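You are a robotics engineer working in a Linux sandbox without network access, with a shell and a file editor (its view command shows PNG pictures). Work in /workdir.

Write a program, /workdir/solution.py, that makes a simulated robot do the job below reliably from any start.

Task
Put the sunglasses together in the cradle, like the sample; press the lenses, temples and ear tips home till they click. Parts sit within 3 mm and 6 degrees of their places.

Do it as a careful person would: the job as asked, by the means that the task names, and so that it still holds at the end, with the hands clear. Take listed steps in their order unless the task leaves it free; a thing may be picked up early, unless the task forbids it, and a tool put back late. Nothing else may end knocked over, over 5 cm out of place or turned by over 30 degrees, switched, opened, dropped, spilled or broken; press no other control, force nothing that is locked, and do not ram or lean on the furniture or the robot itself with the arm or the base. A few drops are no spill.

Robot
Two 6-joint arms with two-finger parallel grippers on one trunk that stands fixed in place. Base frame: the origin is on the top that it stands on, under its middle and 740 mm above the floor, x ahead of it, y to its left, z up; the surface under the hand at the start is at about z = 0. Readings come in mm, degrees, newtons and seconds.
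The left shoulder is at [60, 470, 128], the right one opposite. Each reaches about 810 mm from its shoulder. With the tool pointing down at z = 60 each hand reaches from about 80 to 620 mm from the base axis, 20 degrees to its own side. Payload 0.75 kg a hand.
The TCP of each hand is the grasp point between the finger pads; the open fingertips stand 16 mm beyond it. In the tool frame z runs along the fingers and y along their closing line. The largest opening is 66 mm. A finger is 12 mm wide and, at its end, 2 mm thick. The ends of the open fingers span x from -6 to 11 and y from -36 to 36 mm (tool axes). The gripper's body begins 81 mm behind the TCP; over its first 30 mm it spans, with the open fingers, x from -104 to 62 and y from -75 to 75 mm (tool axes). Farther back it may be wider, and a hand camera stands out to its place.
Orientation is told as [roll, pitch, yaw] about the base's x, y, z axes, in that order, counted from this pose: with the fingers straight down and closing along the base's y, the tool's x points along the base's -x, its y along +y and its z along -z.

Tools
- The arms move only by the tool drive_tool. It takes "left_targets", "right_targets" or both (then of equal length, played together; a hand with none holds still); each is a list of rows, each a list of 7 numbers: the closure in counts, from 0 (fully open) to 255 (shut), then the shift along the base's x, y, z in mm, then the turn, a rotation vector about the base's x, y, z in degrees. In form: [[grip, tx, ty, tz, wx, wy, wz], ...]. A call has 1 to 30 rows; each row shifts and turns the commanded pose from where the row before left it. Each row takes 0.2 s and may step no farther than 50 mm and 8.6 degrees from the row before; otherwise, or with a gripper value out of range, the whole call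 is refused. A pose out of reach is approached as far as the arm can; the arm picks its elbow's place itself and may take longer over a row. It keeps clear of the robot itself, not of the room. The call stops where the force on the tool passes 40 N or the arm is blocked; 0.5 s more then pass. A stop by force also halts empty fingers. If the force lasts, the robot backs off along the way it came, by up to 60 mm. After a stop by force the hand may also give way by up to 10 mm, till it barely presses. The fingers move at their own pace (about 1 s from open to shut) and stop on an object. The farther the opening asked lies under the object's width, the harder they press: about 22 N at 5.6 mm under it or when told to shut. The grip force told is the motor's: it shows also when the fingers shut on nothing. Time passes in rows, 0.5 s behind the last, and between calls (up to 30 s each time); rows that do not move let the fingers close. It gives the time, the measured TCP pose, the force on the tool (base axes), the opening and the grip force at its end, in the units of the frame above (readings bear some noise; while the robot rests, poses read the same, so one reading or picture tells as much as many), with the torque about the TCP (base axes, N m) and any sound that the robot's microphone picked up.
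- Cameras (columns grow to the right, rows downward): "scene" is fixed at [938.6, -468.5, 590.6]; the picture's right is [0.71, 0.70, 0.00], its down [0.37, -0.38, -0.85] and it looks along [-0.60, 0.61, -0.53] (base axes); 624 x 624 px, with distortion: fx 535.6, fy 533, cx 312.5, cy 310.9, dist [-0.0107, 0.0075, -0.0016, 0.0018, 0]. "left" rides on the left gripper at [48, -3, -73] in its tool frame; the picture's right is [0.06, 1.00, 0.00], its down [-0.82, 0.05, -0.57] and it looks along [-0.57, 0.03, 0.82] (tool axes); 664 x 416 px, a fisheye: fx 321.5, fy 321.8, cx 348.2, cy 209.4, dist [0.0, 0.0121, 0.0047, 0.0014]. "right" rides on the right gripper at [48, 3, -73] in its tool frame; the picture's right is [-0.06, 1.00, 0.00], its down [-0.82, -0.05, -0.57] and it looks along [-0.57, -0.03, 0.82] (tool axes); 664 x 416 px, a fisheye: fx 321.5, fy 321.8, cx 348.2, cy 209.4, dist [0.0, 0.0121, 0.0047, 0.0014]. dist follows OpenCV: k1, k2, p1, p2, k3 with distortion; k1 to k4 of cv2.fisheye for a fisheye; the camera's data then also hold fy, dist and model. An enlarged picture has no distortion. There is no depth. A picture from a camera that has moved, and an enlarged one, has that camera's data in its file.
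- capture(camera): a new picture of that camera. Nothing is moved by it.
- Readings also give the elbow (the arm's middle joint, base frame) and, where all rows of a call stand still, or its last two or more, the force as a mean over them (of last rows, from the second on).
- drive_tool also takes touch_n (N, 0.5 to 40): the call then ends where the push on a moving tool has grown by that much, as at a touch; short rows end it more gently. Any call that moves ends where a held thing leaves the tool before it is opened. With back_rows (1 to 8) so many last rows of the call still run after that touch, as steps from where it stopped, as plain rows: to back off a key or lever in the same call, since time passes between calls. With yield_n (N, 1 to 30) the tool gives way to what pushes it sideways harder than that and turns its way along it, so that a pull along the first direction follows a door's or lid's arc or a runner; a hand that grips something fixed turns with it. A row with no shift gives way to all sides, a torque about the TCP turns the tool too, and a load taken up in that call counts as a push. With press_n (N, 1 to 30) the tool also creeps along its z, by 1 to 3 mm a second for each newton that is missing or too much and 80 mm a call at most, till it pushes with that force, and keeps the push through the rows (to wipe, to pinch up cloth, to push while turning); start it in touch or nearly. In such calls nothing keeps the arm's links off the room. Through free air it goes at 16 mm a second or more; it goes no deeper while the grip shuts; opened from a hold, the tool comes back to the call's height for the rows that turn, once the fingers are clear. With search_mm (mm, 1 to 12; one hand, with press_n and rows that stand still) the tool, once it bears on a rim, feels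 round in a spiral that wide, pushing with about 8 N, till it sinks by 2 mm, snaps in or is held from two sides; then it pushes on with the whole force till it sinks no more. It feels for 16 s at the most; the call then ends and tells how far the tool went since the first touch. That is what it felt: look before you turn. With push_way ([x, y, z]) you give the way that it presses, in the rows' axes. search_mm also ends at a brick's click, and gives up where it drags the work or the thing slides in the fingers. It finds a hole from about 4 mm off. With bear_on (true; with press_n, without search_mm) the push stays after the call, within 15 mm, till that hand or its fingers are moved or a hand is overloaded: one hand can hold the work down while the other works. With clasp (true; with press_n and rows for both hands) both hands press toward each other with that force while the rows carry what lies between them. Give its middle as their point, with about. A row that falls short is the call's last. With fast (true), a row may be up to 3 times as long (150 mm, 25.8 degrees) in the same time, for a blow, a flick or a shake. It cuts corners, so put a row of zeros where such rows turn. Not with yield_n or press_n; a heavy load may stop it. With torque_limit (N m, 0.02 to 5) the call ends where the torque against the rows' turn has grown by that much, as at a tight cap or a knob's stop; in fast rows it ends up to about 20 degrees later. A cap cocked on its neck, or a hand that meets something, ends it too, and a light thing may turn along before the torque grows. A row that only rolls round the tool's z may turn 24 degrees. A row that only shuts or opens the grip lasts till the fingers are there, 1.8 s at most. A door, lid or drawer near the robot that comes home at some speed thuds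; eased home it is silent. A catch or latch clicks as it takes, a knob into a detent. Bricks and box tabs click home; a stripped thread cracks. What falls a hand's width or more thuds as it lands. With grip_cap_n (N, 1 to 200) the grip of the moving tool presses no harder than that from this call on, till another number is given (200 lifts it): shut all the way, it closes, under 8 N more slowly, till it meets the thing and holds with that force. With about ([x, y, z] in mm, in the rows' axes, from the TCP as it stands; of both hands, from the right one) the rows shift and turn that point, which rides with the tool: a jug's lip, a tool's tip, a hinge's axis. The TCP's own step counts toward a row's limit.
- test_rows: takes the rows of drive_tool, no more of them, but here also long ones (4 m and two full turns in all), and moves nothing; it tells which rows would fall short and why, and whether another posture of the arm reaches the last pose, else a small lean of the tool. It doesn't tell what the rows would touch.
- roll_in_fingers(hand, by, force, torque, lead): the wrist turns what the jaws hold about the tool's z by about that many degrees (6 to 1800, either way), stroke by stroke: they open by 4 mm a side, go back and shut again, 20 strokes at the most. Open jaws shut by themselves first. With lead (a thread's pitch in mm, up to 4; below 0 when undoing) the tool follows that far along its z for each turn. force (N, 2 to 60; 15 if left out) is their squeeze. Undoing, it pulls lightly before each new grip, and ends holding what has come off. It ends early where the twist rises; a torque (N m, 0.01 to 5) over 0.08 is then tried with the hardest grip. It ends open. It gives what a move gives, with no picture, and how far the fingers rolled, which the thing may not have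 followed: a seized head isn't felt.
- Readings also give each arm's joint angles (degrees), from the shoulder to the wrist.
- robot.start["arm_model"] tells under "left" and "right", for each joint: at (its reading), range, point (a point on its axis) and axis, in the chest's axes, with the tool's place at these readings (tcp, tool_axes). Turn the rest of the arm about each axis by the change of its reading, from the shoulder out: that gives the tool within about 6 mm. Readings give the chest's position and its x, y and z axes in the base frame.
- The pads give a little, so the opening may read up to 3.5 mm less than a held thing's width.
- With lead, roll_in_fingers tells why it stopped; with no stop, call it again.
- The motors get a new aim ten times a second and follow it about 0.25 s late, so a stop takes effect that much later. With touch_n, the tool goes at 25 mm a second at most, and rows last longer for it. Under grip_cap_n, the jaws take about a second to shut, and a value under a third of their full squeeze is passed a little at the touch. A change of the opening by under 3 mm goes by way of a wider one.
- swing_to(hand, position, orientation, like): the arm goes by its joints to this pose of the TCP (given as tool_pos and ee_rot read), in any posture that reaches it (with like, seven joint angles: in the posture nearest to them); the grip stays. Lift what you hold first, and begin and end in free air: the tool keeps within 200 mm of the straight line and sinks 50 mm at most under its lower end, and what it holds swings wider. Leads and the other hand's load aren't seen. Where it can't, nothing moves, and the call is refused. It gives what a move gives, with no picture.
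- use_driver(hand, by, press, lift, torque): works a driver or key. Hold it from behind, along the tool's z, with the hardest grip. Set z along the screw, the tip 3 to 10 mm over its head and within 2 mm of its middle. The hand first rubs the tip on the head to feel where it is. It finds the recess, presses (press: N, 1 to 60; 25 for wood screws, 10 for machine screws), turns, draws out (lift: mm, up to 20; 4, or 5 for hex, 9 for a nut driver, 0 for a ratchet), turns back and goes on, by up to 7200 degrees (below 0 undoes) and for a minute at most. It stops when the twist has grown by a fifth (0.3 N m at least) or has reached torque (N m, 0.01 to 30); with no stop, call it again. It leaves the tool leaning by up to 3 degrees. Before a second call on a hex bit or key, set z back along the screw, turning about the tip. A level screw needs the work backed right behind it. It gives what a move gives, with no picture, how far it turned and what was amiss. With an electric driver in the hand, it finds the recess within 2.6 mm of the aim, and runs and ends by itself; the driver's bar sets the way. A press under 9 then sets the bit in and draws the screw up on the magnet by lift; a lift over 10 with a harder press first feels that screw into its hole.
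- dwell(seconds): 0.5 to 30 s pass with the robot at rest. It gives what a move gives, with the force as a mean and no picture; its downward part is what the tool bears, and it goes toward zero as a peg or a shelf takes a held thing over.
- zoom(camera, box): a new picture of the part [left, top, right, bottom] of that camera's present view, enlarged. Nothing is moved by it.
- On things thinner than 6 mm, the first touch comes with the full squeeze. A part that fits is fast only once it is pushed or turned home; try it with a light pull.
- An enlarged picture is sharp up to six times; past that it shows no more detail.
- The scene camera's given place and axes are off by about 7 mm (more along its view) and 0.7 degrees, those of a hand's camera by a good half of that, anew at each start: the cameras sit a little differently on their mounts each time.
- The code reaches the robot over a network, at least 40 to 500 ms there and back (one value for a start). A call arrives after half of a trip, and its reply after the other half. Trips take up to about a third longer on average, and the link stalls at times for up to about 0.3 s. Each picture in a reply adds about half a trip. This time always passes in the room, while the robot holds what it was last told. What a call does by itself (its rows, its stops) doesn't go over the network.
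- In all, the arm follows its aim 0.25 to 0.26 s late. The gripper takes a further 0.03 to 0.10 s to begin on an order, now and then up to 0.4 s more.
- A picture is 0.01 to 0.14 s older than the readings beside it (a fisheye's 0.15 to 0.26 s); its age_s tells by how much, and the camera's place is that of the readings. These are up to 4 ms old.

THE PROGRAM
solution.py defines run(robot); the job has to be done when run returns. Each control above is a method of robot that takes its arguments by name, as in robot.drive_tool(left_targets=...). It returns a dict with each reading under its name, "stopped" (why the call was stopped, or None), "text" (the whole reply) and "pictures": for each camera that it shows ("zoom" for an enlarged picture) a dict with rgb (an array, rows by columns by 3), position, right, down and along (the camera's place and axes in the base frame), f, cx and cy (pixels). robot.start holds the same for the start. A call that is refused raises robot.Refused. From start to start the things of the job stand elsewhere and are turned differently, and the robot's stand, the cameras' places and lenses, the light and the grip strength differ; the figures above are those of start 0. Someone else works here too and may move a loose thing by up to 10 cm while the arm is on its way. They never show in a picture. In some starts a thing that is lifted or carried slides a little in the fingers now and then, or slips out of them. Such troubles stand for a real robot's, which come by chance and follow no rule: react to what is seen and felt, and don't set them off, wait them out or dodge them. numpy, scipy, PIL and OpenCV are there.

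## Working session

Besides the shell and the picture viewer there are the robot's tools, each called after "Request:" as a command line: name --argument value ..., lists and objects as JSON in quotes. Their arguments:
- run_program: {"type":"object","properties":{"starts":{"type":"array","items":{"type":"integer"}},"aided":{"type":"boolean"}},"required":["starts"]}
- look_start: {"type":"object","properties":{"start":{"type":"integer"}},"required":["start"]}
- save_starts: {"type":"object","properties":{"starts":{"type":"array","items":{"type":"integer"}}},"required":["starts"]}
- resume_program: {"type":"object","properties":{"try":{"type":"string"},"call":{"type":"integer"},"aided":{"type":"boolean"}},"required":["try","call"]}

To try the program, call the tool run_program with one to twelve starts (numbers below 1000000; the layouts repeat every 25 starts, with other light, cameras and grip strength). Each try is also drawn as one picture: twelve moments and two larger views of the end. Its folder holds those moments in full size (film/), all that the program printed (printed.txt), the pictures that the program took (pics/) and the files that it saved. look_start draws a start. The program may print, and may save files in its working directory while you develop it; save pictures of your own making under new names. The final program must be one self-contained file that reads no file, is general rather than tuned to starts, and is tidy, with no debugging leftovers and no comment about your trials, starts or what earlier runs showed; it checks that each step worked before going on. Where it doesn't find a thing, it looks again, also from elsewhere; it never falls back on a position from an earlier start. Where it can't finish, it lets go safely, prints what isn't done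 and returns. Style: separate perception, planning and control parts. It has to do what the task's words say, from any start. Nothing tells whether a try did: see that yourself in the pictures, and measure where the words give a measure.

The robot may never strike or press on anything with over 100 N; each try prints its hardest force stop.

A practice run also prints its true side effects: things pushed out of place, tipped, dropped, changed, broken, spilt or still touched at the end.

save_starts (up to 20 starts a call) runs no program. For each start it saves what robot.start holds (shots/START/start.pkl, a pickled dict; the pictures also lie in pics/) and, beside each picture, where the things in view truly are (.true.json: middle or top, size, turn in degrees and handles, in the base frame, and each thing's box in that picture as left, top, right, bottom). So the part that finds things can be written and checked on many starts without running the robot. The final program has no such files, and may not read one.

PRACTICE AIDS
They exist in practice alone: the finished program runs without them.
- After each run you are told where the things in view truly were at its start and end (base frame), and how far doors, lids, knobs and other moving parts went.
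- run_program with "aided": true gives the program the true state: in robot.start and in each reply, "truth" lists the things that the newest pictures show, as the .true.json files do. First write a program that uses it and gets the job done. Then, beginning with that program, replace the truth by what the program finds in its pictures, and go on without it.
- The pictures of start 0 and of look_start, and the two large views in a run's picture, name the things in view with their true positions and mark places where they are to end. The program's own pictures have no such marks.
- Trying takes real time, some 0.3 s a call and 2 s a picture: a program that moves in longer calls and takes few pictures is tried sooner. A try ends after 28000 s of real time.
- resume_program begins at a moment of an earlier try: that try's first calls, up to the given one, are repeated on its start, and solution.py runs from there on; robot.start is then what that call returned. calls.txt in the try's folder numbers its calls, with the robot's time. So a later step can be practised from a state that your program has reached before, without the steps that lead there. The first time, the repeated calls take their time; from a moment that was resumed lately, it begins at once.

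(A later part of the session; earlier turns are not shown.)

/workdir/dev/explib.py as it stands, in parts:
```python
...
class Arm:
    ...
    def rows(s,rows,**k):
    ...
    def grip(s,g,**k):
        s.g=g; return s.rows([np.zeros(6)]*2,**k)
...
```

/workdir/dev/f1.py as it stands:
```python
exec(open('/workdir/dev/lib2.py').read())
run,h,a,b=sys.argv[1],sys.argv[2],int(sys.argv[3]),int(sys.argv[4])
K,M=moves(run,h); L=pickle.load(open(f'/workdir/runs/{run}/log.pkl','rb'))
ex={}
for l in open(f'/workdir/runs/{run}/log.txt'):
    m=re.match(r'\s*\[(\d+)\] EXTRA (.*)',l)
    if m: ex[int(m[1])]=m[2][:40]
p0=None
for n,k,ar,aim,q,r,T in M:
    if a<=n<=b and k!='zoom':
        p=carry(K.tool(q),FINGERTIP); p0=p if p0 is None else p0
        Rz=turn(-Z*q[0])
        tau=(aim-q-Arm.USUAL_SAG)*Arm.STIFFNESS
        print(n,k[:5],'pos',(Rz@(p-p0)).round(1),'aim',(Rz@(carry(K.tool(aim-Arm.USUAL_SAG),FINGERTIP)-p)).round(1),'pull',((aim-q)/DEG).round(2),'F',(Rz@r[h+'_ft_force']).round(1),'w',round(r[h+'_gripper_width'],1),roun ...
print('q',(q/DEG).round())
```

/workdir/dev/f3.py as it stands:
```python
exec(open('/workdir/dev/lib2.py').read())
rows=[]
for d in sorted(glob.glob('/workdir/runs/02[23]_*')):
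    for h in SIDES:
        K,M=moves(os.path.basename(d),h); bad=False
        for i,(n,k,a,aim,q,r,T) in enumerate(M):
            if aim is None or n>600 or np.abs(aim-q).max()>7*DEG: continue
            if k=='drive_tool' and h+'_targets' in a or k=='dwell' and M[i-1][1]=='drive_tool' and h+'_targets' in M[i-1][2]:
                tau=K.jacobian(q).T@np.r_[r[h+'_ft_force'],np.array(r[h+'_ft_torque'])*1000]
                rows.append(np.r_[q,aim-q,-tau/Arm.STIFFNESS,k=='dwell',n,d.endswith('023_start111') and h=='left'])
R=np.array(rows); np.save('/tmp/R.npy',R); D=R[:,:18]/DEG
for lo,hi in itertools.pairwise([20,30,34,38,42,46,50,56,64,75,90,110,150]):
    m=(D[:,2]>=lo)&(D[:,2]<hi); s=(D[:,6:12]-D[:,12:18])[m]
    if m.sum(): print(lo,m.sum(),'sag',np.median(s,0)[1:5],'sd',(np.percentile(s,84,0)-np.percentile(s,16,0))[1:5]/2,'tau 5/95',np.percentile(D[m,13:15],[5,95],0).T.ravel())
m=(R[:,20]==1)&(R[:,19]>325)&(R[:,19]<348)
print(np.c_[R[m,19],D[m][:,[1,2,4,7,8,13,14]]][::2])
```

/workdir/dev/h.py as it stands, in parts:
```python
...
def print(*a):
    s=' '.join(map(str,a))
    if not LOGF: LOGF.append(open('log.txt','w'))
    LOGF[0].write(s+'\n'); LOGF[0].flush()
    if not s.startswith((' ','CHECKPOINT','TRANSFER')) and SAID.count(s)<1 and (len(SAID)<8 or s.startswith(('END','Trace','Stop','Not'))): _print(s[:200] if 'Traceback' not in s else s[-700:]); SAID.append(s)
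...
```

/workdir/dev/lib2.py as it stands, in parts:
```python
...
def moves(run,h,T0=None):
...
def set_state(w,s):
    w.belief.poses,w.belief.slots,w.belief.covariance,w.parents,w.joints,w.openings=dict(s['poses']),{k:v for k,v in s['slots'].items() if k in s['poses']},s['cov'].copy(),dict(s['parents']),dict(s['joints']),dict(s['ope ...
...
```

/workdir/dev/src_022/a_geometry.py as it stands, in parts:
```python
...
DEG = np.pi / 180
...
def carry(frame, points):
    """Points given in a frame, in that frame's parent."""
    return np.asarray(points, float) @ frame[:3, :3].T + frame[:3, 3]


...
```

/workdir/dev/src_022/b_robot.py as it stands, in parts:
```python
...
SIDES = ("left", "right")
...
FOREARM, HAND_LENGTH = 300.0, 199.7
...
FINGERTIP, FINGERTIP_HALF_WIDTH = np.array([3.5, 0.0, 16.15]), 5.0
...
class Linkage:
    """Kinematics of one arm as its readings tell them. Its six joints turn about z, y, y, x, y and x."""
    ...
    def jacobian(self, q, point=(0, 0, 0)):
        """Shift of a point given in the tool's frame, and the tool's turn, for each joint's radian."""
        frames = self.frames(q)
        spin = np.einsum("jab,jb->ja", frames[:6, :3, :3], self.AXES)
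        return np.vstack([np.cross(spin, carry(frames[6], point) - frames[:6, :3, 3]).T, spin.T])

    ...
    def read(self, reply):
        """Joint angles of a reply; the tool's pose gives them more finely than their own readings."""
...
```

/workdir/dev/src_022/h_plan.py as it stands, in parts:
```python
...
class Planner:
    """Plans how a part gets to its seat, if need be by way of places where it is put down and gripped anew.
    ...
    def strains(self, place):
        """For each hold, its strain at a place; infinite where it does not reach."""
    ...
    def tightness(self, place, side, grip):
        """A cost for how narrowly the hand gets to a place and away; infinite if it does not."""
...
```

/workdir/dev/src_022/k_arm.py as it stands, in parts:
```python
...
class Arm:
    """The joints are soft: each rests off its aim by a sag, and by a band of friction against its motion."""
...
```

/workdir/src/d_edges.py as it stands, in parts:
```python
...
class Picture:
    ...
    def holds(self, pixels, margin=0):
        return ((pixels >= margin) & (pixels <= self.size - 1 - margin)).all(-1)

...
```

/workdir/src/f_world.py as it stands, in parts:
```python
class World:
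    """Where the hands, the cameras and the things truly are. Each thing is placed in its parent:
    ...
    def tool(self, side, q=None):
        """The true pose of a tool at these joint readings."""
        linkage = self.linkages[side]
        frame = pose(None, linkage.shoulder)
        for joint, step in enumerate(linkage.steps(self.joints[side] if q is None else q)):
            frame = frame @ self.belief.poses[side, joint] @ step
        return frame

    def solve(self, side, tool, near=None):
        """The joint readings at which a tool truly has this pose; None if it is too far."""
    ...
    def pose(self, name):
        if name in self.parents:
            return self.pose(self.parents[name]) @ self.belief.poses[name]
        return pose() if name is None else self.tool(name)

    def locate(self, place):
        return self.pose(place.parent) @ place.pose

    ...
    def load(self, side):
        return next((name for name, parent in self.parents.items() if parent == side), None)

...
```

```bash
cd /workdir && sed -n 199,236p runs/023_start111/log.txt | cut -c1-170; python3 dev/f1.py 023_start111 left 318 350; cat dev/lib2.py
```

```text
TRANSFER left ear tip left 10 45 3.27 left temple move
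  [313] l sees left ear tip 1.00 n167 [-0.73 -0.87  0.5 ] [0.2 0.2 0.1] tr 1.26
  [317] l sees left ear tip 0.92 n217 [-0.17 -0.1  -0.11] [ 0.   0.1 -0.3] tr 0.19
     settle [-3.3  -6.45 -4.01]
     settle [ 1.53  0.83 -0.73]
     settle [ 1.16  1.06 -0.29]
     settle [-1.43 -1.35 -3.83]
     settle [-1.93 -1.29 -0.5 ]
     settle [ 0.35  0.83 -0.33]
   crept [-0.7 -0.9  0.4]
   width 9.1
  [325] l sees left ear tip 1.00 n105 [-0.09  0.31  0.14] [ 0.9 -0.4 -1.1] tr 0.63
  [330] l load left ear tip True 0.83/0.99 | 0.99 1.00 | 0.97 1.00 6 [ 0.33  0.02 -0.39] [-0.1 -0.1 -0.1] 9.1 sd 0.4
  [332] l sees left temple 1.00 n109 [ 0.01 -0.01  0.16] [-0.1  0.   0.1] tr 0.15
  [335] l sees left temple 1.00 n129 [0.01 0.05 0.06] [-0.  0.  0.] tr 0.08
     settle [ 0.77 -2.63  2.56]
     settle [1.34 0.26 2.25]
     settle [1.66 0.83 2.26]
     settle [1.05 0.82 2.25]
     settle [-0.56 -0.41  2.85]
     settle [-0.41 -0.65  1.53]
     settle [-0.41 -0.74  1.43]
     settle [-0.51 -0.75  1.43]
     settle [-0.64 -0.82  1.53]
     settle [-0.86 -0.83  1.73]
  [345] EXTRA ['heard: pop'] None
     settle [-0.42 -3.28  8.13]
     settle [ 1.33 -0.45  5.64]
     settle [0.43 0.86 1.25]
     settle [1.08 1.23 1.4 ]
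     settle [0.97 1.05 1.38]
left ear tip: the left hand does not get to its place
CHECKPOINT  352 t 398.6
TRANSFER left ear tip left 10.1 45 4.11 left temple move
  [357] l load left ear tip True 0.72/0.22 | 1.00 1.00 | 0.99 1.00 6 [ 0.04 -0.02 -0.13] [-0.1 -0.3  0.4] 9.1 sd 0.4
  [359] l sees left temple 0.30! n115 [-0.41 -0.8  -0.02] [ 0.  -0.1  0.1] tr 1.02
  [359] l sees left temple 0.38! n117 [-0.44 -0.81  0.71] [-2.2 -4.8  2.7] tr 6.07
  [359] l sees left temple 0.58 n129 [-2.87 -0.92  0.52] [-2.8 -3.1  0.9] tr 5.97
318 drive pos [0. 0. 0.] aim [ 1.7 -4.4  6.4] pull [-0.3  -1.38 -0.79 -0.65  0.11 -0.13] F [11.3 -0.1 -3.1] w 27.0 0 
319 drive pos [ 0.4 -0.1 -0.4] aim [ 2.8  1.2 -0.3] pull [ 0.31 -0.43 -1.17 -0.4   0.17  0.21] F [ 1.5 -0.5 -0.9] w 27.0 0 
320 drive pos [ 0.8  0.  -3.7] aim [-0.2 -5.5  2.1] pull [-0.45 -0.94 -0.61 -0.63  0.11 -0.03] F [ 6.3  0.3 -0.3] w 27.0 0 
321 drive pos [-0.4 -2.8 -3.9] aim [ 0.5 -4.4  6.6] pull [-0.32 -1.39 -0.75 -0.6   0.4  -0.43] F [ 7.8  0.6 -2. ] w 27.0 0 
322 drive pos [-0.7 -3.  -3.8] aim [ 0.8 -4.2  6.5] pull [-0.29 -1.37 -0.77 -0.6   0.36 -0.3 ] F [8.7 0.  0.2] w 9.1 33 
323 drive pos [ 0.3 -4.1 38.4] aim [ 4.1 -3.5 11.3] pull [-0.29 -1.46 -1.84 -0.41  0.56 -0.7 ] F [ 1.4 -0.2 -4. ] w 9.1 33 
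324 dwell pos [ 0.5 -4.2 38.7] aim [ 3.9 -3.4 10.9] pull [-0.26 -1.43 -1.79 -0.45  0.55 -0.7 ] F [ 0.5 -0.3 -3.1] w 9.1 33 
326 drive pos [ 227.2 -109.4  130.9] aim [ 5.5 -3.9  7.2] pull [-0.36  0.84 -4.81  0.41  1.82 -0.84] F [-11.8  -0.3  -1.1] w 9.1 32 
327 dwell pos [ 227.7 -109.8  131.9] aim [ 5.2 -3.2  6.2] pull [-0.28  0.84 -4.68  0.31  1.85 -0.72] F [-12.    0.6  -2.1] w 9.1 33 
329 dwell pos [ 227.8 -109.9  132.1] aim [ 5.1 -3.   6. ] pull [-0.26  0.82 -4.61  0.3   1.82 -0.7 ] F [-9.8  0.8 -2.3] w 9.1 33 
331 dwell pos [ 228.  -110.   132.2] aim [ 5.  -2.8  5.8] pull [-0.25  0.81 -4.59  0.32  1.86 -0.74] F [-9.6  0.5 -2.7] w 9.1 33 
333 drive pos [ 228.3 -109.2  106.9] aim [ 1.4 -3.5 -6. ] pull [-0.21  0.11 -1.43 -0.26  0.4   0.28] F [1.5 0.  3.6] w 9.1 33 
334 dwell pos [ 228.7 -109.3  106.8] aim [ 1.  -3.3 -5.9] pull [-0.19  0.08 -1.44 -0.25  0.52  0.33] F [1.1 0.8 3.1] w 9.1 32 
336 drive pos [ 231.  -110.6  107.1] aim [ 2.9 -3.6  0.5] pull [-0.25  0.28 -2.8  -0.05  1.08 -0.32] F [-14.    0.6  -2.2] w 9.1 33 
337 drive pos [ 231.1 -111.4  107. ] aim [ 2.4  4.1 -1. ] pull [ 0.44  0.06 -2.12 -0.33  0.74  0.32] F [-12.5  -0.3  -0.3] w 9.1 33 
338 drive pos [ 231.4 -111.2  107. ] aim [ 2.8  5.  -0.8] pull [ 0.51  0.13 -2.26 -0.3   0.75  0.32] F [-13.6  -1.1  -1.5] w 9.1 33 
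339 drive pos [ 231.2 -110.1  106.4] aim [2.9 3.8 1.4] pull [ 0.37 -0.01 -2.34 -0.13  0.76  0.1 ] F [-14.1  -0.8  -2.6] w 9.1 33 
340 drive pos [ 230.9 -110.   107.7] aim [3.4 3.5 1.7] pull [ 0.32  0.11 -2.58 -0.06  0.77 -0.01] F [-13.6   0.1  -2.3] w 9.1 33 
341 drive pos [ 230.8 -110.   107.8] aim [2.9 3.5 1.4] pull [ 0.32 -0.1  -2.13 -0.09  0.53  0.05] F [-4.6 -0.1 -1.3] w 9.1 34 
342 drive pos [ 230.8 -109.9  107.8] aim [3.  3.5 0.9] pull [ 0.32 -0.07 -2.08 -0.11  0.47  0.07] F [-5.5  0.4 -0.2] w 9.1 33 
343 drive pos [ 230.9 -109.8  107.7] aim [3.  3.4 1. ] pull [ 0.32 -0.06 -2.14 -0.11  0.53  0.07] F [ 1.7 -0.7  1.7] w 9.1 33 
344 drive pos [ 231.  -109.7  107.5] aim [3.4 3.4 1.7] pull [ 0.32  0.23 -2.86 -0.06  1.01 -0.  ] F [ 6.1 -0.6  3.9] w 9.1 32 
345 drive pos [ 228.9 -108.5  101.2] aim [ 1.6 -4.6 12.3] pull [-0.38 -1.16 -1.92  0.09  0.68 -0.43] F [16.2  1.1  1.9] w 9.1 33 ['heard: pop'] None
346 drive pos [ 230.5 -110.3  103.7] aim [ 4.2 -3.6  5.4] pull [-0.26  0.09 -3.07 -0.04  0.86 -0.37] F [-10.2   0.6  -2.2] w 9.1 33 
347 drive pos [ 232.  -110.5  108.1] aim [ 2.8 -2.8  0.8] pull [-0.18  0.04 -2.32 -0.09  0.65 -0.3 ] F [-14.   -0.3  -2.3] w 9.1 34 
348 drive pos [ 231.9 -111.2  107.9] aim [2.5 4.  1.8] pull [ 0.43 -0.13 -2.16 -0.31  0.72  0.27] F [-8.2 -0.1 -0.6] w 9.1 33 
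349 drive pos [ 231.7 -111.2  107.9] aim [2.6 5.  1.6] pull [ 0.51 -0.14 -2.12 -0.31  0.68  0.24] F [-1.4 -1.3  0.5] w 9.1 33 
350 drive pos [ 231.4 -110.   108. ] aim [2.4 4.1 1.3] pull [ 0.41 -0.15 -2.06 -0.22  0.65  0.19] F [-1.7 -0.1  0.6] w 9.1 33 
q [-10. -10.  90.   0. 110.  -0.]
import sys,pickle,json,glob,time,os
for f in sorted(glob.glob('/workdir/src/*.py')): exec(compile(open(f).read(),f,'exec'))
exec(open('/workdir/dev/aid.py').read())
np.set_printoptions(suppress=True,precision=2,linewidth=200)
def sheet(ims,cols,sz,f='/tmp/m.jpg'):
    ims=[cv2.resize(i,(sz,int(sz*ims[0].shape[0]/ims[0].shape[1])),interpolation=cv2.INTER_AREA) for i in ims]
    while len(ims)%cols: ims.append(ims[0]*0)
    cv2.imwrite(f,np.vstack([np.hstack(ims[i:i+cols]) for i in range(0,len(ims),cols)]))
def moves(run,h,T0=None):
    L=pickle.load(open(f'/workdir/runs/{run}/log.pkl','rb')); K=Linkage(L['start'],h); T=T0; out=[]
    for n,k,a,r in L['log']:
        if k=='swing_to' and a['hand']==h: T=pose(Rotation.from_euler('xyz',a['orientation'],degrees=True).as_matrix()@TOOL_DOWN,a['position'])
        if k=='drive_tool' and h+'_targets' in a and T is not None:
            for row in a[h+'_targets']: T=pose(turn(np.array(row[4:])*DEG)@T[:3,:3],T[:3,3]+row[1:4])
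        if h+'_tool_pos' in r and T is not None:
            q=K.read(r); out.append((n,k,a,K.solve(T,q),q,r,T))
    return K,out
def set_state(w,s):
    w.belief.poses,w.belief.slots,w.belief.covariance,w.parents,w.joints,w.openings=dict(s['poses']),{k:v for k,v in s['slots'].items() if k in s['poses']},s['cov'].copy(),dict(s['parents']),dict(s['joints']),dict(s['openings'])
def fmt(d): return f'{d[:3].round(2)} {(d[3:]/DEG).round(2)}'
def load_run(run):
    d=sorted(glob.glob(f'/workdir/runs/{run}*'))[0]; L=pickle.load(open(d+'/log.pkl','rb')); L['dir']=d
    files={}
    for f in sorted(glob.glob(d+'/pics/*.json')):
        j=json.load(open(f)); files.setdefault((tuple(j['position']),j['f'],j['cx'],j.get('age_s')),f[:-5]+'.png')
    L['P']={n:(files.get((tuple(p['position']),p['f'],p['cx'],p.get('age_s'))),p) for n,c,p in L['pics']}
    return L
def pic_of(L,n):
    f,p=L['P'][n]; return Picture(dict(p,rgb=cv2.imread(f)[:,:,::-1]))
```

```bash
cd /workdir && python3 dev/f3.py; cat dev/p1.py
```

```text
20 18 sag [ 0.13 -1.66  0.27  3.84] sd [0.53 1.35 0.47 0.86] tau 5/95 [-0.38 -0.01 -0.64 -0.2 ]
30 58 sag [-0.56 -1.05  0.19  2.02] sd [0.89 1.29 0.39 2.82] tau 5/95 [-0.44  0.37 -0.84  0.65]
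34 63 sag [-0.37 -1.14  0.05  3.13] sd [1.27 0.95 0.4  4.61] tau 5/95 [-0.44  0.6  -0.88  1.02]
38 141 sag [-0.96 -0.87  0.02  1.34] sd [0.95 1.1  0.41 3.79] tau 5/95 [-0.49  0.33 -0.85  0.79]
42 239 sag [-1.08 -0.7  -0.    0.29] sd [0.94 0.6  0.45 3.77] tau 5/95 [-0.45  0.54 -0.82  0.94]
46 263 sag [-1.26 -0.7   0.05  0.15] sd [0.83 0.47 0.46 3.12] tau 5/95 [-0.52  0.61 -0.83  0.92]
50 484 sag [-1.21 -0.75 -0.13 -0.58] sd [0.85 0.5  0.54 3.17] tau 5/95 [-0.44  1.1  -0.9   1.15]
56 281 sag [-1.07 -0.41 -0.05  0.27] sd [0.98 0.43 0.45 2.68] tau 5/95 [-0.42  0.36 -0.76  0.73]
64 598 sag [-0.95 -0.49 -0.04  0.02] sd [0.67 0.42 0.49 2.12] tau 5/95 [-0.41  0.55 -0.71  0.68]
75 794 sag [-0.9  -0.44 -0.05 -0.44] sd [0.52 0.35 0.47 1.53] tau 5/95 [-0.31  0.41 -0.61  0.65]
90 828 sag [-0.71 -0.41  0.01 -0.21] sd [0.43 0.33 0.67 1.19] tau 5/95 [-0.3   0.94 -0.52  0.7 ]
110 1377 sag [-0.34 -0.46  0.04 -0.22] sd [0.45 0.38 0.68 0.71] tau 5/95 [-0.27  0.28 -0.42  0.5 ]
[[326.    45.8   40.29  52.78   0.84  -4.81  -0.08  -0.52]
 [333.    46.35  43.62  49.42   0.11  -1.43   0.51   0.42]
 [336.    47.69  40.85  51.26   0.28  -2.8   -0.25  -0.71]
 [338.    48.02  40.25  51.63   0.13  -2.26  -0.16  -0.63]
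 [340.    48.33  39.42  52.47   0.11  -2.58  -0.28  -0.71]
 [342.    48.32  39.42  52.48  -0.07  -2.08  -0.03  -0.24]
 [344.    48.28  39.59  52.27   0.23  -2.86   0.53   0.59]
 [346.    48.28  40.09  52.12   0.09  -3.07  -0.3   -0.6 ]]
exec(open('/workdir/dev/lib2.py').read())
def chain(w,n):
    for k in range(5):
        o=Planner(w,n).next_transfer()
        if not o: print(' -----',end='|'); break
        print(f'{n[0].upper()}{o.side[0]}{o.grip.width:.0f}/{np.arcsin(-o.grip.tool[2,0])/DEG:.0f}'+(f' {o.cost-1.3:.1f}' if k==0 else ''),end='|' if o.goal is PARTS[n].seat else '>' if o.goal.parent is None else '>T>')
        w.put(n,o.goal.parent,o.goal.pose,spread(1,1))
        if o.goal is PARTS[n].seat: break
    w.put(n,PARTS[n].seat.parent,PARTS[n].seat.pose,spread(1,1))
def layout(s):
    st=pickle.load(open(f'/workdir/shots/{s}/start.pkl','rb')); w=World(st); put_truth(w,pickle.load(open(f'/workdir/shots/{s}/truth.pkl','rb'))); return w
if sys.argv[0].endswith('p1.py'):
  for s in (map(int,sys.argv[1:]) if sys.argv[1:] else range(25)):
    w=layout(s); t0=time.time(); print(f'{s:2d}',end=' |')
    for kind in ('frame','lens','temple','ear tip'):
        for n in easiest_order(w,[n for n in PARTS if PARTS[n].kind==kind]): chain(w,n)
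    print(f'{time.time()-t0:.0f}s',flush=True)
```

```bash
cd /workdir && cat > dev/f4.py <<'E'
exec(open('/workdir/dev/lib2.py').read())
for d in sorted(glob.glob('/workdir/runs/023_*')):
    for h in SIDES:
        K,M=moves(os.path.basename(d),h); rows=[]
        for i,(n,k,a,aim,q,r,T) in enumerate(M):
            if aim is None or n>420: continue
            if k=='drive_tool' and h+'_targets' in a:
                rows.append(np.r_[n,q/DEG,(aim-q)/DEG,len(a[h+'_targets'])])
        R=np.array(rows)
        big=np.abs(R[:,11])>1.5
        print(d[-8:],h,len(R),big.sum(),np.percentile(R[:,11],[5,25,50,75,95]))
        for r in R[big][:40:4]: print('    ',r.round(1))
E
python3 dev/f4.py | cut -c1-150 | head -70
```

```text
start109 left 80 0 [-0.52 -0.26 -0.05  0.15  0.35]
start109 right 81 0 [-0.24 -0.07  0.13  0.32  0.69]
start111 left 114 1 [-0.31  0.1   0.37  0.62  0.92]
     [326.  -48.4  45.8  40.3 -10.3  52.8  19.7  -0.4   0.8  -4.8   0.4   1.8  -0.8  14. ]
start111 right 109 2 [-0.35 -0.11  0.05  0.26  0.95]
     [113.   43.4  51.9  38.5   6.4  82.9 -45.2   0.4   0.8  -4.1   0.    1.7   0.2  10. ]
start113 left 108 1 [-0.34 -0.09  0.06  0.17  0.49]
     [310.  -48.1  43.6  51.8 -12.1  42.1  12.4  -0.2   0.7   0.1   0.8   1.6  -0.3   2. ]
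start113 right 86 0 [-0.51 -0.31 -0.08  0.06  0.41]
start121 left 95 1 [-1.11 -0.66 -0.37 -0.14  0.42]
     [279.  -50.8  44.8  43.2  11.4  56.4 -12.7   0.3  -2.6   1.6   0.1  -1.6  -0.2   1. ]
start121 right 79 0 [-0.64 -0.31 -0.07  0.09  0.42]
```

```bash
cd /workdir && python3 - <<'E'
s=open('dev/p1.py').read()
s=s.replace("        print(f'{n[0].upper()}{o.side[0]}{o.grip.width:.0f}/{np.arcsin(-o.grip.tool[2,0])/DEG:.0f}'+(f' {o.cost-1.3:.1f}' if k==0 else '')",
"        e=[w.solve(o.side,F@o.grip.tool)[2]/DEG for F in (w.pose(n),w.locate(o.goal))]; e=''.join(f' {c}{v:.0f}' for c,v in zip('og',e) if v<48)\n        print(f'{n[0].upper()}{o.side[0]}{o.grip.width:.0f}/{np.arcsin(-o.grip.tool[2,0])/DEG:.0f}'+e+(f' {o.cost-1.3:.1f}' if k==0 else '')")
open('dev/p1.py','w').write(s)
E
(python3 dev/p1.py 0 1 2 3 4 5 6 7 8 9 10 11 > /tmp/a.txt &  python3 dev/p1.py 12 13 14 15 16 17 18 19 20 21 22 23 24 > /tmp/b.txt; wait); cat /tmp/a.txt /tmp/b.txt
```

```text
 0 |Fr17/15 0.9|Lr37/-0 2.6>Ll37/-4|Rr37/24 2.1|Rl6/10 0.6|Ll6/-0 0.4|Ll10/9 0.5|Rl10/9 0.6|3s
 1 |Fr17/-0 0.9|Lr37/-4 0.9|Rr37/-16 1.7|Rl12/-5 2.0|Ll6/-0 0.4|Rl10/27 0.9|Ll10/-0 0.5|3s
 2 |Fr17/-0 0.6|Lr37/-4 0.7|Rr37/-4 1.0|Rl6/-0 0.6|Ll13/15 1.1|Lr10/27 o41 1.0|Rl10/-0 0.5|2s
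 3 |Fl17/7 0.6|Lr37/4 0.9|Rr37/-0 0.7|Ll6/5 0.6|Rl6/-0 0.4|Ll10/-0 0.5|Rl10/-0 0.7|3s
 4 |Fr17/-0 0.4|Lr37/-0 0.8|Rr37/8 1.0|Rl6/10 0.6|Ll6/-0 0.4|Ll10/9 0.5|Rl10/9 0.5|3s
 5 |Fr17/-0 0.5|Lr37/8 1.1|Rr37/4 0.8|Rl6/20 1.0|Ll6/40 g45 3.1|Rl10/27 0.9|Ll10/45 g47 2.3|2s
 6 |Fl17/-0 0.4|Ll37/-4 0.9|Rl37/-20 2.3|Lr6/-0 0.7|Rr13/20 1.3|Lr10/-0 0.5|Rr10/45 1.7|3s
 7 |Fl17/-0 o47 0.6|Lr37/-0 2.6>Ll37/4|Rr37/-0 3.1>Rl37/12|Ll6/5 0.6|Rl13/25 1.4|Ll10/-0 0.5|Rl10/35 1.3|4s
 8 |Fr17/15 1.0|Lr37/-20 g41 2.6|Rr37/-8 g44 1.5|Rl11/-45 5.1|Ll6/15 1.0|Rl10/-45 3.8|Ll10/35 1.1|3s
 9 |Fl17/-0 0.4|Ll37/-4 0.9|Rl37/-20 2.3|Rr6/25 1.8|Lr6/-0 0.4|Rr10/27 0.9|Lr10/-0 0.5|3s
10 |Fr17/-0 2.0>Fl17/-0|Lr37/-0 2.6>Ll37/-4|Rr37/-0 2.5>Rl37/-4|Rl6/5 0.6|Ll6/-0 0.4|Ll10/9 0.5|Rl10/-0 0.5|7s
11 |Fr13/12 2.0|Lr50/12 g45 2.7|Rr50/12 2.4|Rl6/15 0.9|Ll11/40 g45 4.1|Rl10/18 1.0|Ll10/45 1.9|3s
12 |Fr17/7 1.0|Lr37/-4 1.1|Rr37/4 0.8|Ll6/15 0.7|Rl6/5 0.4|Ll10/18 0.7|Rl10/9 0.6|3s
13 |Fr17/15 0.8|Lr37/-0 0.7|Rr37/4 0.9|Rl6/40 g47 1.7|Ll6/30 1.1|Rl10/45 1.8|Ll10/36 1.3|2s
14 |Fr17/-0 0.3|Lr37/-4 0.7|Rr37/-0 0.7|Ll6/20 0.8|Rl6/15 0.6|Ll10/27 0.9|Rl10/18 0.8|2s
15 |Fr17/-0 0.5|Lr37/-4 0.7|Rr37/-0 0.8|Rl6/15 0.8|Ll6/5 0.4|Rl10/18 0.7|Ll10/9 0.5|3s
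16 |Fr17/15 1.1|Lr37/12 g44 1.6|Rr50/20 2.9|Rl6/25 1.3|Ll6/5 0.4|Rl10/27 0.9|Ll10/9 0.5|2s
17 |Fl17/-0 0.4|Ll37/-4 0.9|Rl37/-8 1.1|Lr6/-0 0.6|Rr12/25 1.8|Rr10/36 1.6|Lr10/-0 0.5|3s
18 |Fr17/15 0.9|Lr37/-8 1.1|Rr37/-4 0.8|Rl6/-0 1.1|Ll6/-0 0.4|Rl10/-0 0.6|Ll10/-0 0.4|4s
19 |Fr17/-0 0.5|Lr37/-0 0.8|Rr37/-0 0.7|Ll6/15 0.7|Rl6/10 0.6|Ll10/18 0.7|Rl10/18 0.7|2s
20 |Fr17/-0 0.4|Lr37/4 0.9|Rr37/12 2.0|Rl6/10 1.2|Ll6/10 0.6|Ll10/18 0.8|Rl10/9 0.6|4s
21 |Fr17/-0 0.5|Lr37/4 0.8|Rr37/12 g47 1.4|Rl6/50 2.0|Ll6/25 0.8|Rl10/36 1.4|Ll10/27 1.0|2s
22 |Fr17/7 1.2|Lr37/-4 0.7|Rr37/-16 3.7>Rr37/-4|Rl6/15 0.9|Ll6/10 0.7|Ll10/18 0.8|Rl10/9 0.6|5s
23 |Fl17/7 0.9|Ll37/-12 1.4|Rl37/-16 3.5>Rr37/-4|Rr12/-5 2.0|Lr6/-5 0.6|Rr10/18 1.2|Lr10/9 0.6|4s
24 |Fr17/-0 0.5|Lr37/-0 0.8|Rr37/-16 3.6>Rr37/-4|Rl6/15 1.3|Ll6/10 0.6|Ll10/18 0.7|Rl10/9 0.6|5s
```

```bash
cd /workdir && ls runs/023_start111/ck_*; cat > dev/p5.py <<'E'
exec(open('/workdir/dev/lib2.py').read())
d=pickle.load(open(sys.argv[1],'rb')); w=World(d['start']); set_state(w,d['world']); n=sys.argv[2]
P=Planner(w,n); a,b=P.strains(P.origin),P.strains(P.part.seat); t=a+b+P.hold_costs
for i in np.argsort(t)[:int(sys.argv[3])]:
    s,g=P.holds[i]; T=w.locate(P.part.seat)@g.tool
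    if np.isfinite(t[i]): print(s,'w',g.width,'lean',round(np.arcsin(-g.tool[2,0])/DEG),'h',carry(g.tool,FINGERTIP)[2].round(),'cost %.2f o %.2f g %.2f'%(g.cost,a[i],b[i]),'tight %.2f %.2f'%(P.tightness(P.origin,s,g),P.tightness(P.part.seat,s,g)),'nominal',(w.linkages[s].solve(T)/DEG).round(),'read',(w.solve(s,T)/DEG).round() if w.solve(s,T) is not None else None)
E
python3 dev/p5.py runs/023_start111/ck_309.pkl "left ear tip" 12
```

```text
runs/023_start111/ck_146.pkl
runs/023_start111/ck_198.pkl
runs/023_start111/ck_234.pkl
runs/023_start111/ck_277.pkl
runs/023_start111/ck_310.pkl
runs/023_start111/ck_352.pkl
runs/023_start111/ck_361.pkl
runs/023_start111/ck_400.pkl
runs/023_start111/ck_57.pkl
runs/023_start111/ck_80.pkl
runs/023_start111/ck_97.pklTraceback (most recent call last):
  File "/workdir/dev/p5.py", line 2, in <module>
    d=pickle.load(open(sys.argv[1],'rb')); w=World(d['start']); set_state(w,d['world']); n=sys.argv[2]
                  ~~~~^^^^^^^^^^^^^^^^^^
FileNotFoundError: [Errno 2] No such file or directory: 'runs/023_start111/ck_309.pkl'
```

```bash
cd /workdir && python3 dev/p5.py runs/023_start111/ck_310.pkl "left ear tip" 14;  python3 dev/p5.py runs/023_start111/ck_234.pkl "left temple" 24
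```

```text
left w 10 lean 45 h 14.0 cost 0.48 o 0.33 g 0.50 tight 0.29 inf nominal [-51.  44.  52.   1.  39.  -1.] read [-52.  45.  51.   5.  41.  -3.]
left w 10 lean 45 h 14.0 cost 0.48 o 0.30 g 0.64 tight 0.29 0.26 nominal [-47.  46.  48. -19.  44.  27.] read [-48.  46.  47. -14.  45.  25.]
left w 10 lean 45 h 12.0 cost 0.48 o 0.33 g 0.69 tight 0.28 inf nominal [-55.  46.  47.  20.  45. -29.] read [-56.  47.  46.  24.  46. -30.]
left w 10 lean 50 h 13.0 cost 0.59 o 0.39 g 0.62 tight 0.36 inf nominal [-55.  43.  56.  27.  36. -36.] read [-56.  44.  54.  31.  37. -37.]
left w 10 lean 54 h 14.0 cost 0.69 o 0.37 g 0.75 tight 0.75 0.81 nominal [-46.  41.  62. -33.  29.  41.] read [-47.  42.  61. -28.  30.  39.]
left w 10 lean 55 h 13.0 cost 0.72 o 0.44 g 0.79 tight 0.51 inf nominal [-56.  41.  62.  37.  29. -46.] read [-57.  42.  61.  41.  30. -47.]
left w 10 lean 54 h 14.0 cost 0.69 o 0.37 g 0.95 tight inf inf nominal [-42.  47.  52. -46.  45.  61.] read [-43.  47.  51. -41.  46.  58.]
left w 10 lean 45 h 25.0 cost 1.18 o 0.33 g 0.52 tight inf inf nominal [-51.  44.  50.   1.  41.  -1.] read [-52.  44.  49.   5.  43.  -3.]
left w 10 lean 54 h 14.0 cost 0.69 o 0.40 g 1.01 tight 0.34 0.95 nominal [-60.  47.  50.  46.  46. -62.] read [-61.  48.  49.  50.  47. -63.]
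left w 10 lean 45 h 25.0 cost 1.18 o 0.30 g 0.69 tight inf inf nominal [-47.  45.  47. -18.  46.  26.] read [-48.  46.  46. -14.  47.  24.]
left w 10 lean 40 h 12.0 cost 0.38 o 0.28 g 1.57 tight 0.24 inf nominal [-54.  51.  36.  15.  55. -24.] read [-55.  53.  34.  19.  57. -25.]
left w 10 lean 45 h 23.0 cost 1.18 o 0.33 g 0.75 tight inf inf nominal [-55.  46.  46.  19.  47. -28.] read [-56.  47.  44.  23.  48. -29.]
left w 10 lean -45 h 14.0 cost 1.31 o 0.28 g 0.67 tight inf 0.36 nominal [ -47.   44.   52.  -20.   42. -152.] read [ -48.   45.   51.  -15.   43. -154.]
left w 10 lean 54 h 14.0 cost 0.69 o 0.41 g 1.17 tight 0.36 inf nominal [-51.  39.  65.   2.  22.  -2.] read [-52.  40.  64.   6.  23.  -4.]
left w 12.8 lean 40 h 22.0 cost 0.94 o 0.28 g 0.67 tight 0.24 inf nominal [-54.  53.  48.  18.  43. -28.] read [-55.  54.  46.  22.  44. -29.]
left w 12.8 lean 45 h 22.0 cost 1.06 o 0.33 g 0.63 tight 0.27 inf nominal [-55.  50.  56.  25.  34. -35.] read [-56.  51.  54.  29.  35. -36.]
left w 11.866666666666667 lean 40 h 36.0 cost 1.44 o 0.28 g 0.70 tight 0.13 inf nominal [-54.  52.  46.  17.  45. -27.] read [-55.  53.  45.  21.  46. -28.]
left w 12.8 lean 50 h 22.0 cost 1.19 o 0.39 g 0.89 tight 0.32 inf nominal [-55.  48.  62.  36.  26. -46.] read [-56.  49.  61.  39.  28. -47.]
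left w 11.866666666666667 lean 45 h 36.0 cost 1.56 o 0.33 g 0.61 tight 0.15 inf nominal [-55.  49.  55.  24.  35. -34.] read [-56.  50.  53.  27.  37. -35.]
left w 12.8 lean 35 h 22.0 cost 0.84 o 0.23 g 1.50 tight 0.20 inf nominal [-54.  57.  36.  13.  53. -23.] read [-55.  59.  34.  17.  55. -24.]
left w 11.866666666666667 lean 50 h 36.0 cost 1.69 o 0.38 g 0.81 tight 0.17 inf nominal [-55.  47.  61.  34.  28. -43.] read [-56.  47.  60.  37.  29. -44.]
left w 12.8 lean -45 h 22.0 cost 1.89 o 0.32 g 0.72 tight 0.41 inf nominal [-55.  49.  58.  26.  32. 143.] read [-56.  50.  57.  30.  34. 142.]
left w 12.8 lean -50 h 22.0 cost 1.69 o 0.37 g 1.02 tight inf inf nominal [-55.  47.  64.  38.  25. 132.] read [-56.  48.  63.  41.  26. 131.]
left w 10.8 lean 45 h 52.0 cost 2.26 o 0.33 g 0.60 tight 0.08 inf nominal [-55.  48.  53.  22.  38. -32.] read [-56.  49.  52.  26.  39. -33.]
left w 10.8 lean 40 h 52.0 cost 2.14 o 0.28 g 0.77 tight 0.07 0.90 nominal [-54.  51.  44.  16.  47. -26.] read [-55.  52.  43.  20.  49. -27.]
left w 12.8 lean 55 h 23.0 cost 1.34 o 0.44 g 1.50 tight 0.64 inf nominal [-56.  47.  67.  53.  21. -63.] read [-57.  47.  66.  56.  22. -64.]
left w 11.866666666666667 lean -45 h 36.0 cost 2.39 o 0.32 g 0.69 tight 0.15 inf nominal [-55.  48.  57.  25.  34. 145.] read [-56.  49.  56.  29.  35. 144.]
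left w 11.866666666666667 lean 35 h 36.0 cost 1.34 o 0.23 g 1.90 tight 0.10 inf nominal [-54.  57.  34.  12.  56. -22.] read [-55.  59.  31.  17.  58. -24.]
left w 11.866666666666667 lean -50 h 36.0 cost 2.19 o 0.37 g 0.92 tight 0.38 inf nominal [-55.  46.  64.  35.  26. 134.] read [-56.  47.  62.  39.  28. 133.]
left w 10.8 lean 50 h 52.0 cost 2.39 o 0.38 g 0.73 tight 0.09 inf nominal [-55.  45.  60.  31.  30. -41.] read [-56.  46.  59.  35.  31. -42.]
left w 11.866666666666667 lean 55 h 37.0 cost 1.84 o 0.44 g 1.33 tight 0.19 inf nominal [-56.  45.  67.  49.  22. -59.] read [-57.  46.  66.  53.  23. -60.]
left w 12.8 lean 70 h 23.0 cost 1.86 o 0.57 g 1.18 tight inf inf nominal [ -57.   47.   77.  122.   24. -132.] read [ -58.   48.   76.  125.   24. -133.]
left w 12.8 lean -40 h 22.0 cost 2.68 o 0.27 g 0.69 tight 0.23 inf nominal [-54.  51.  51.  18.  41. 151.] read [-55.  52.  49.  22.  42. 150.]
left w 10.8 lean -45 h 52.0 cost 3.09 o 0.32 g 0.66 tight 0.08 inf nominal [-55.  47.  56.  23.  36. 147.] read [-56.  48.  55.  27.  37. 145.]
left w 10.8 lean -50 h 52.0 cost 2.89 o 0.37 g 0.83 tight 0.14 inf nominal [-55.  45.  63.  33.  28. 137.] read [-56.  46.  62.  37.  30. 136.]
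left w 10.8 lean 55 h 53.0 cost 2.54 o 0.43 g 1.15 tight 0.11 inf nominal [-56.  44.  66.  46.  23. -55.] read [-57.  45.  65.  49.  24. -56.]
left w 11.866666666666667 lean -40 h 36.0 cost 3.18 o 0.27 g 0.70 tight 0.12 inf nominal [-54.  51.  50.  18.  43. 152.] read [-55.  52.  48.  22.  44. 151.]
left w 11.866666666666667 lean 70 h 37.0 cost 2.36 o 0.56 g 1.26 tight inf inf nominal [ -57.   45.   77.  119.   23. -128.] read [ -58.   46.   76.  122.   23. -129.]
```

```bash
cd /workdir && cp -r src dev/src_023 && cat dev/sub.py && cat > dev/f5.py <<'E'
exec(open('/workdir/dev/lib2.py').read())
rows=[]
for d in sorted(glob.glob('/workdir/runs/02[23]_*')):
    L=pickle.load(open(d+'/log.pkl','rb'))
    K={h:Linkage(L['start'],h) for h in SIDES}
    for u in L['nudges']:
        if u['touch'] or u['n']>500: continue
        mv=u['q1']-u['q0']; pull=u['aim1']-u['q1']
        if np.abs(pull).max()>4*DEG: continue
        k=K[u['side']]
        Jw=k.jacobian(u['q1'],-Z*HAND_LENGTH)[2]/Arm.STIFFNESS; Jt=k.jacobian(u['q1'])[2]/Arm.STIFFNESS
        for j in (1,2):
            if abs(mv[j])>0.15*DEG: rows.append((j,(pull[j]-np.sign(mv[j])*Arm.BANDS[j])/DEG,Jw[j]/DEG,Jt[j]/DEG,np.sign(mv[j]),u['q1'][2]/DEG,hash(d+u['side'])%1000))
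R=np.array(rows)
for j in (1,2):
    r=R[R[:,0]==j]; y=r[:,1]
    print(j,len(r),'sd const',y.std().round(2),y.mean().round(2))
    for name,A in dict(w=r[:,[2]],wc=np.c_[r[:,2],np.ones(len(r))],wt=r[:,[2,3]],ws=np.c_[r[:,2],r[:,4],r[:,4]*r[:,2]]).items():
        c=np.linalg.lstsq(A,y)[0]; print('  ',name,c,(y-A@c).std().round(2))
    print('  per run',np.sort([np.linalg.lstsq(r[r[:,6]==i][:,[2]],y[r[:,6]==i])[0][0] for i in set(r[:,6]) if (r[:,6]==i).sum()>8]).round(1))
E
python3 dev/f5.py
```

```text
def sub(f,a,b):
    f='/workdir/'+f; s=open(f).read(); assert s.count(a)==1,(f,a,s.count(a)); open(f,'w').write(s.replace(a,b))
1 474 sd const 0.53 -0.88
   w [9.71] 0.48
   wc [ 8.64 -0.11] 0.48
   wt [13.93 -4.07] 0.48
   ws [ 8.49 -0.61 -4.65] 0.43
  per run [-5.6  6.1  8.2  9.2  9.2  9.2  9.8  9.8 10.2 10.2 10.3 10.3 10.4 10.4 10.5 10.6 10.7 10.7 10.7 10.7 10.9 11.2 11.4 11.5 12.1 12.2 12.8 13.9]
2 634 sd const 0.57 -0.55
   w [8.15] 0.55
   wc [17.93  0.68] 0.55
   wt [4.61 3.24] 0.55
   ws [ 8.19 -0.19 -3.93] 0.55
  per run [-5.   0.7  2.1  4.1  4.6  5.1  5.1  5.3  5.3  5.6  6.1  6.3  6.3  6.3  6.5  6.9  7.3  7.4  7.9  8.2  8.3  9.3  9.4  9.6 11.5 12.1 12.8 15.4 17.1 19.8]
```

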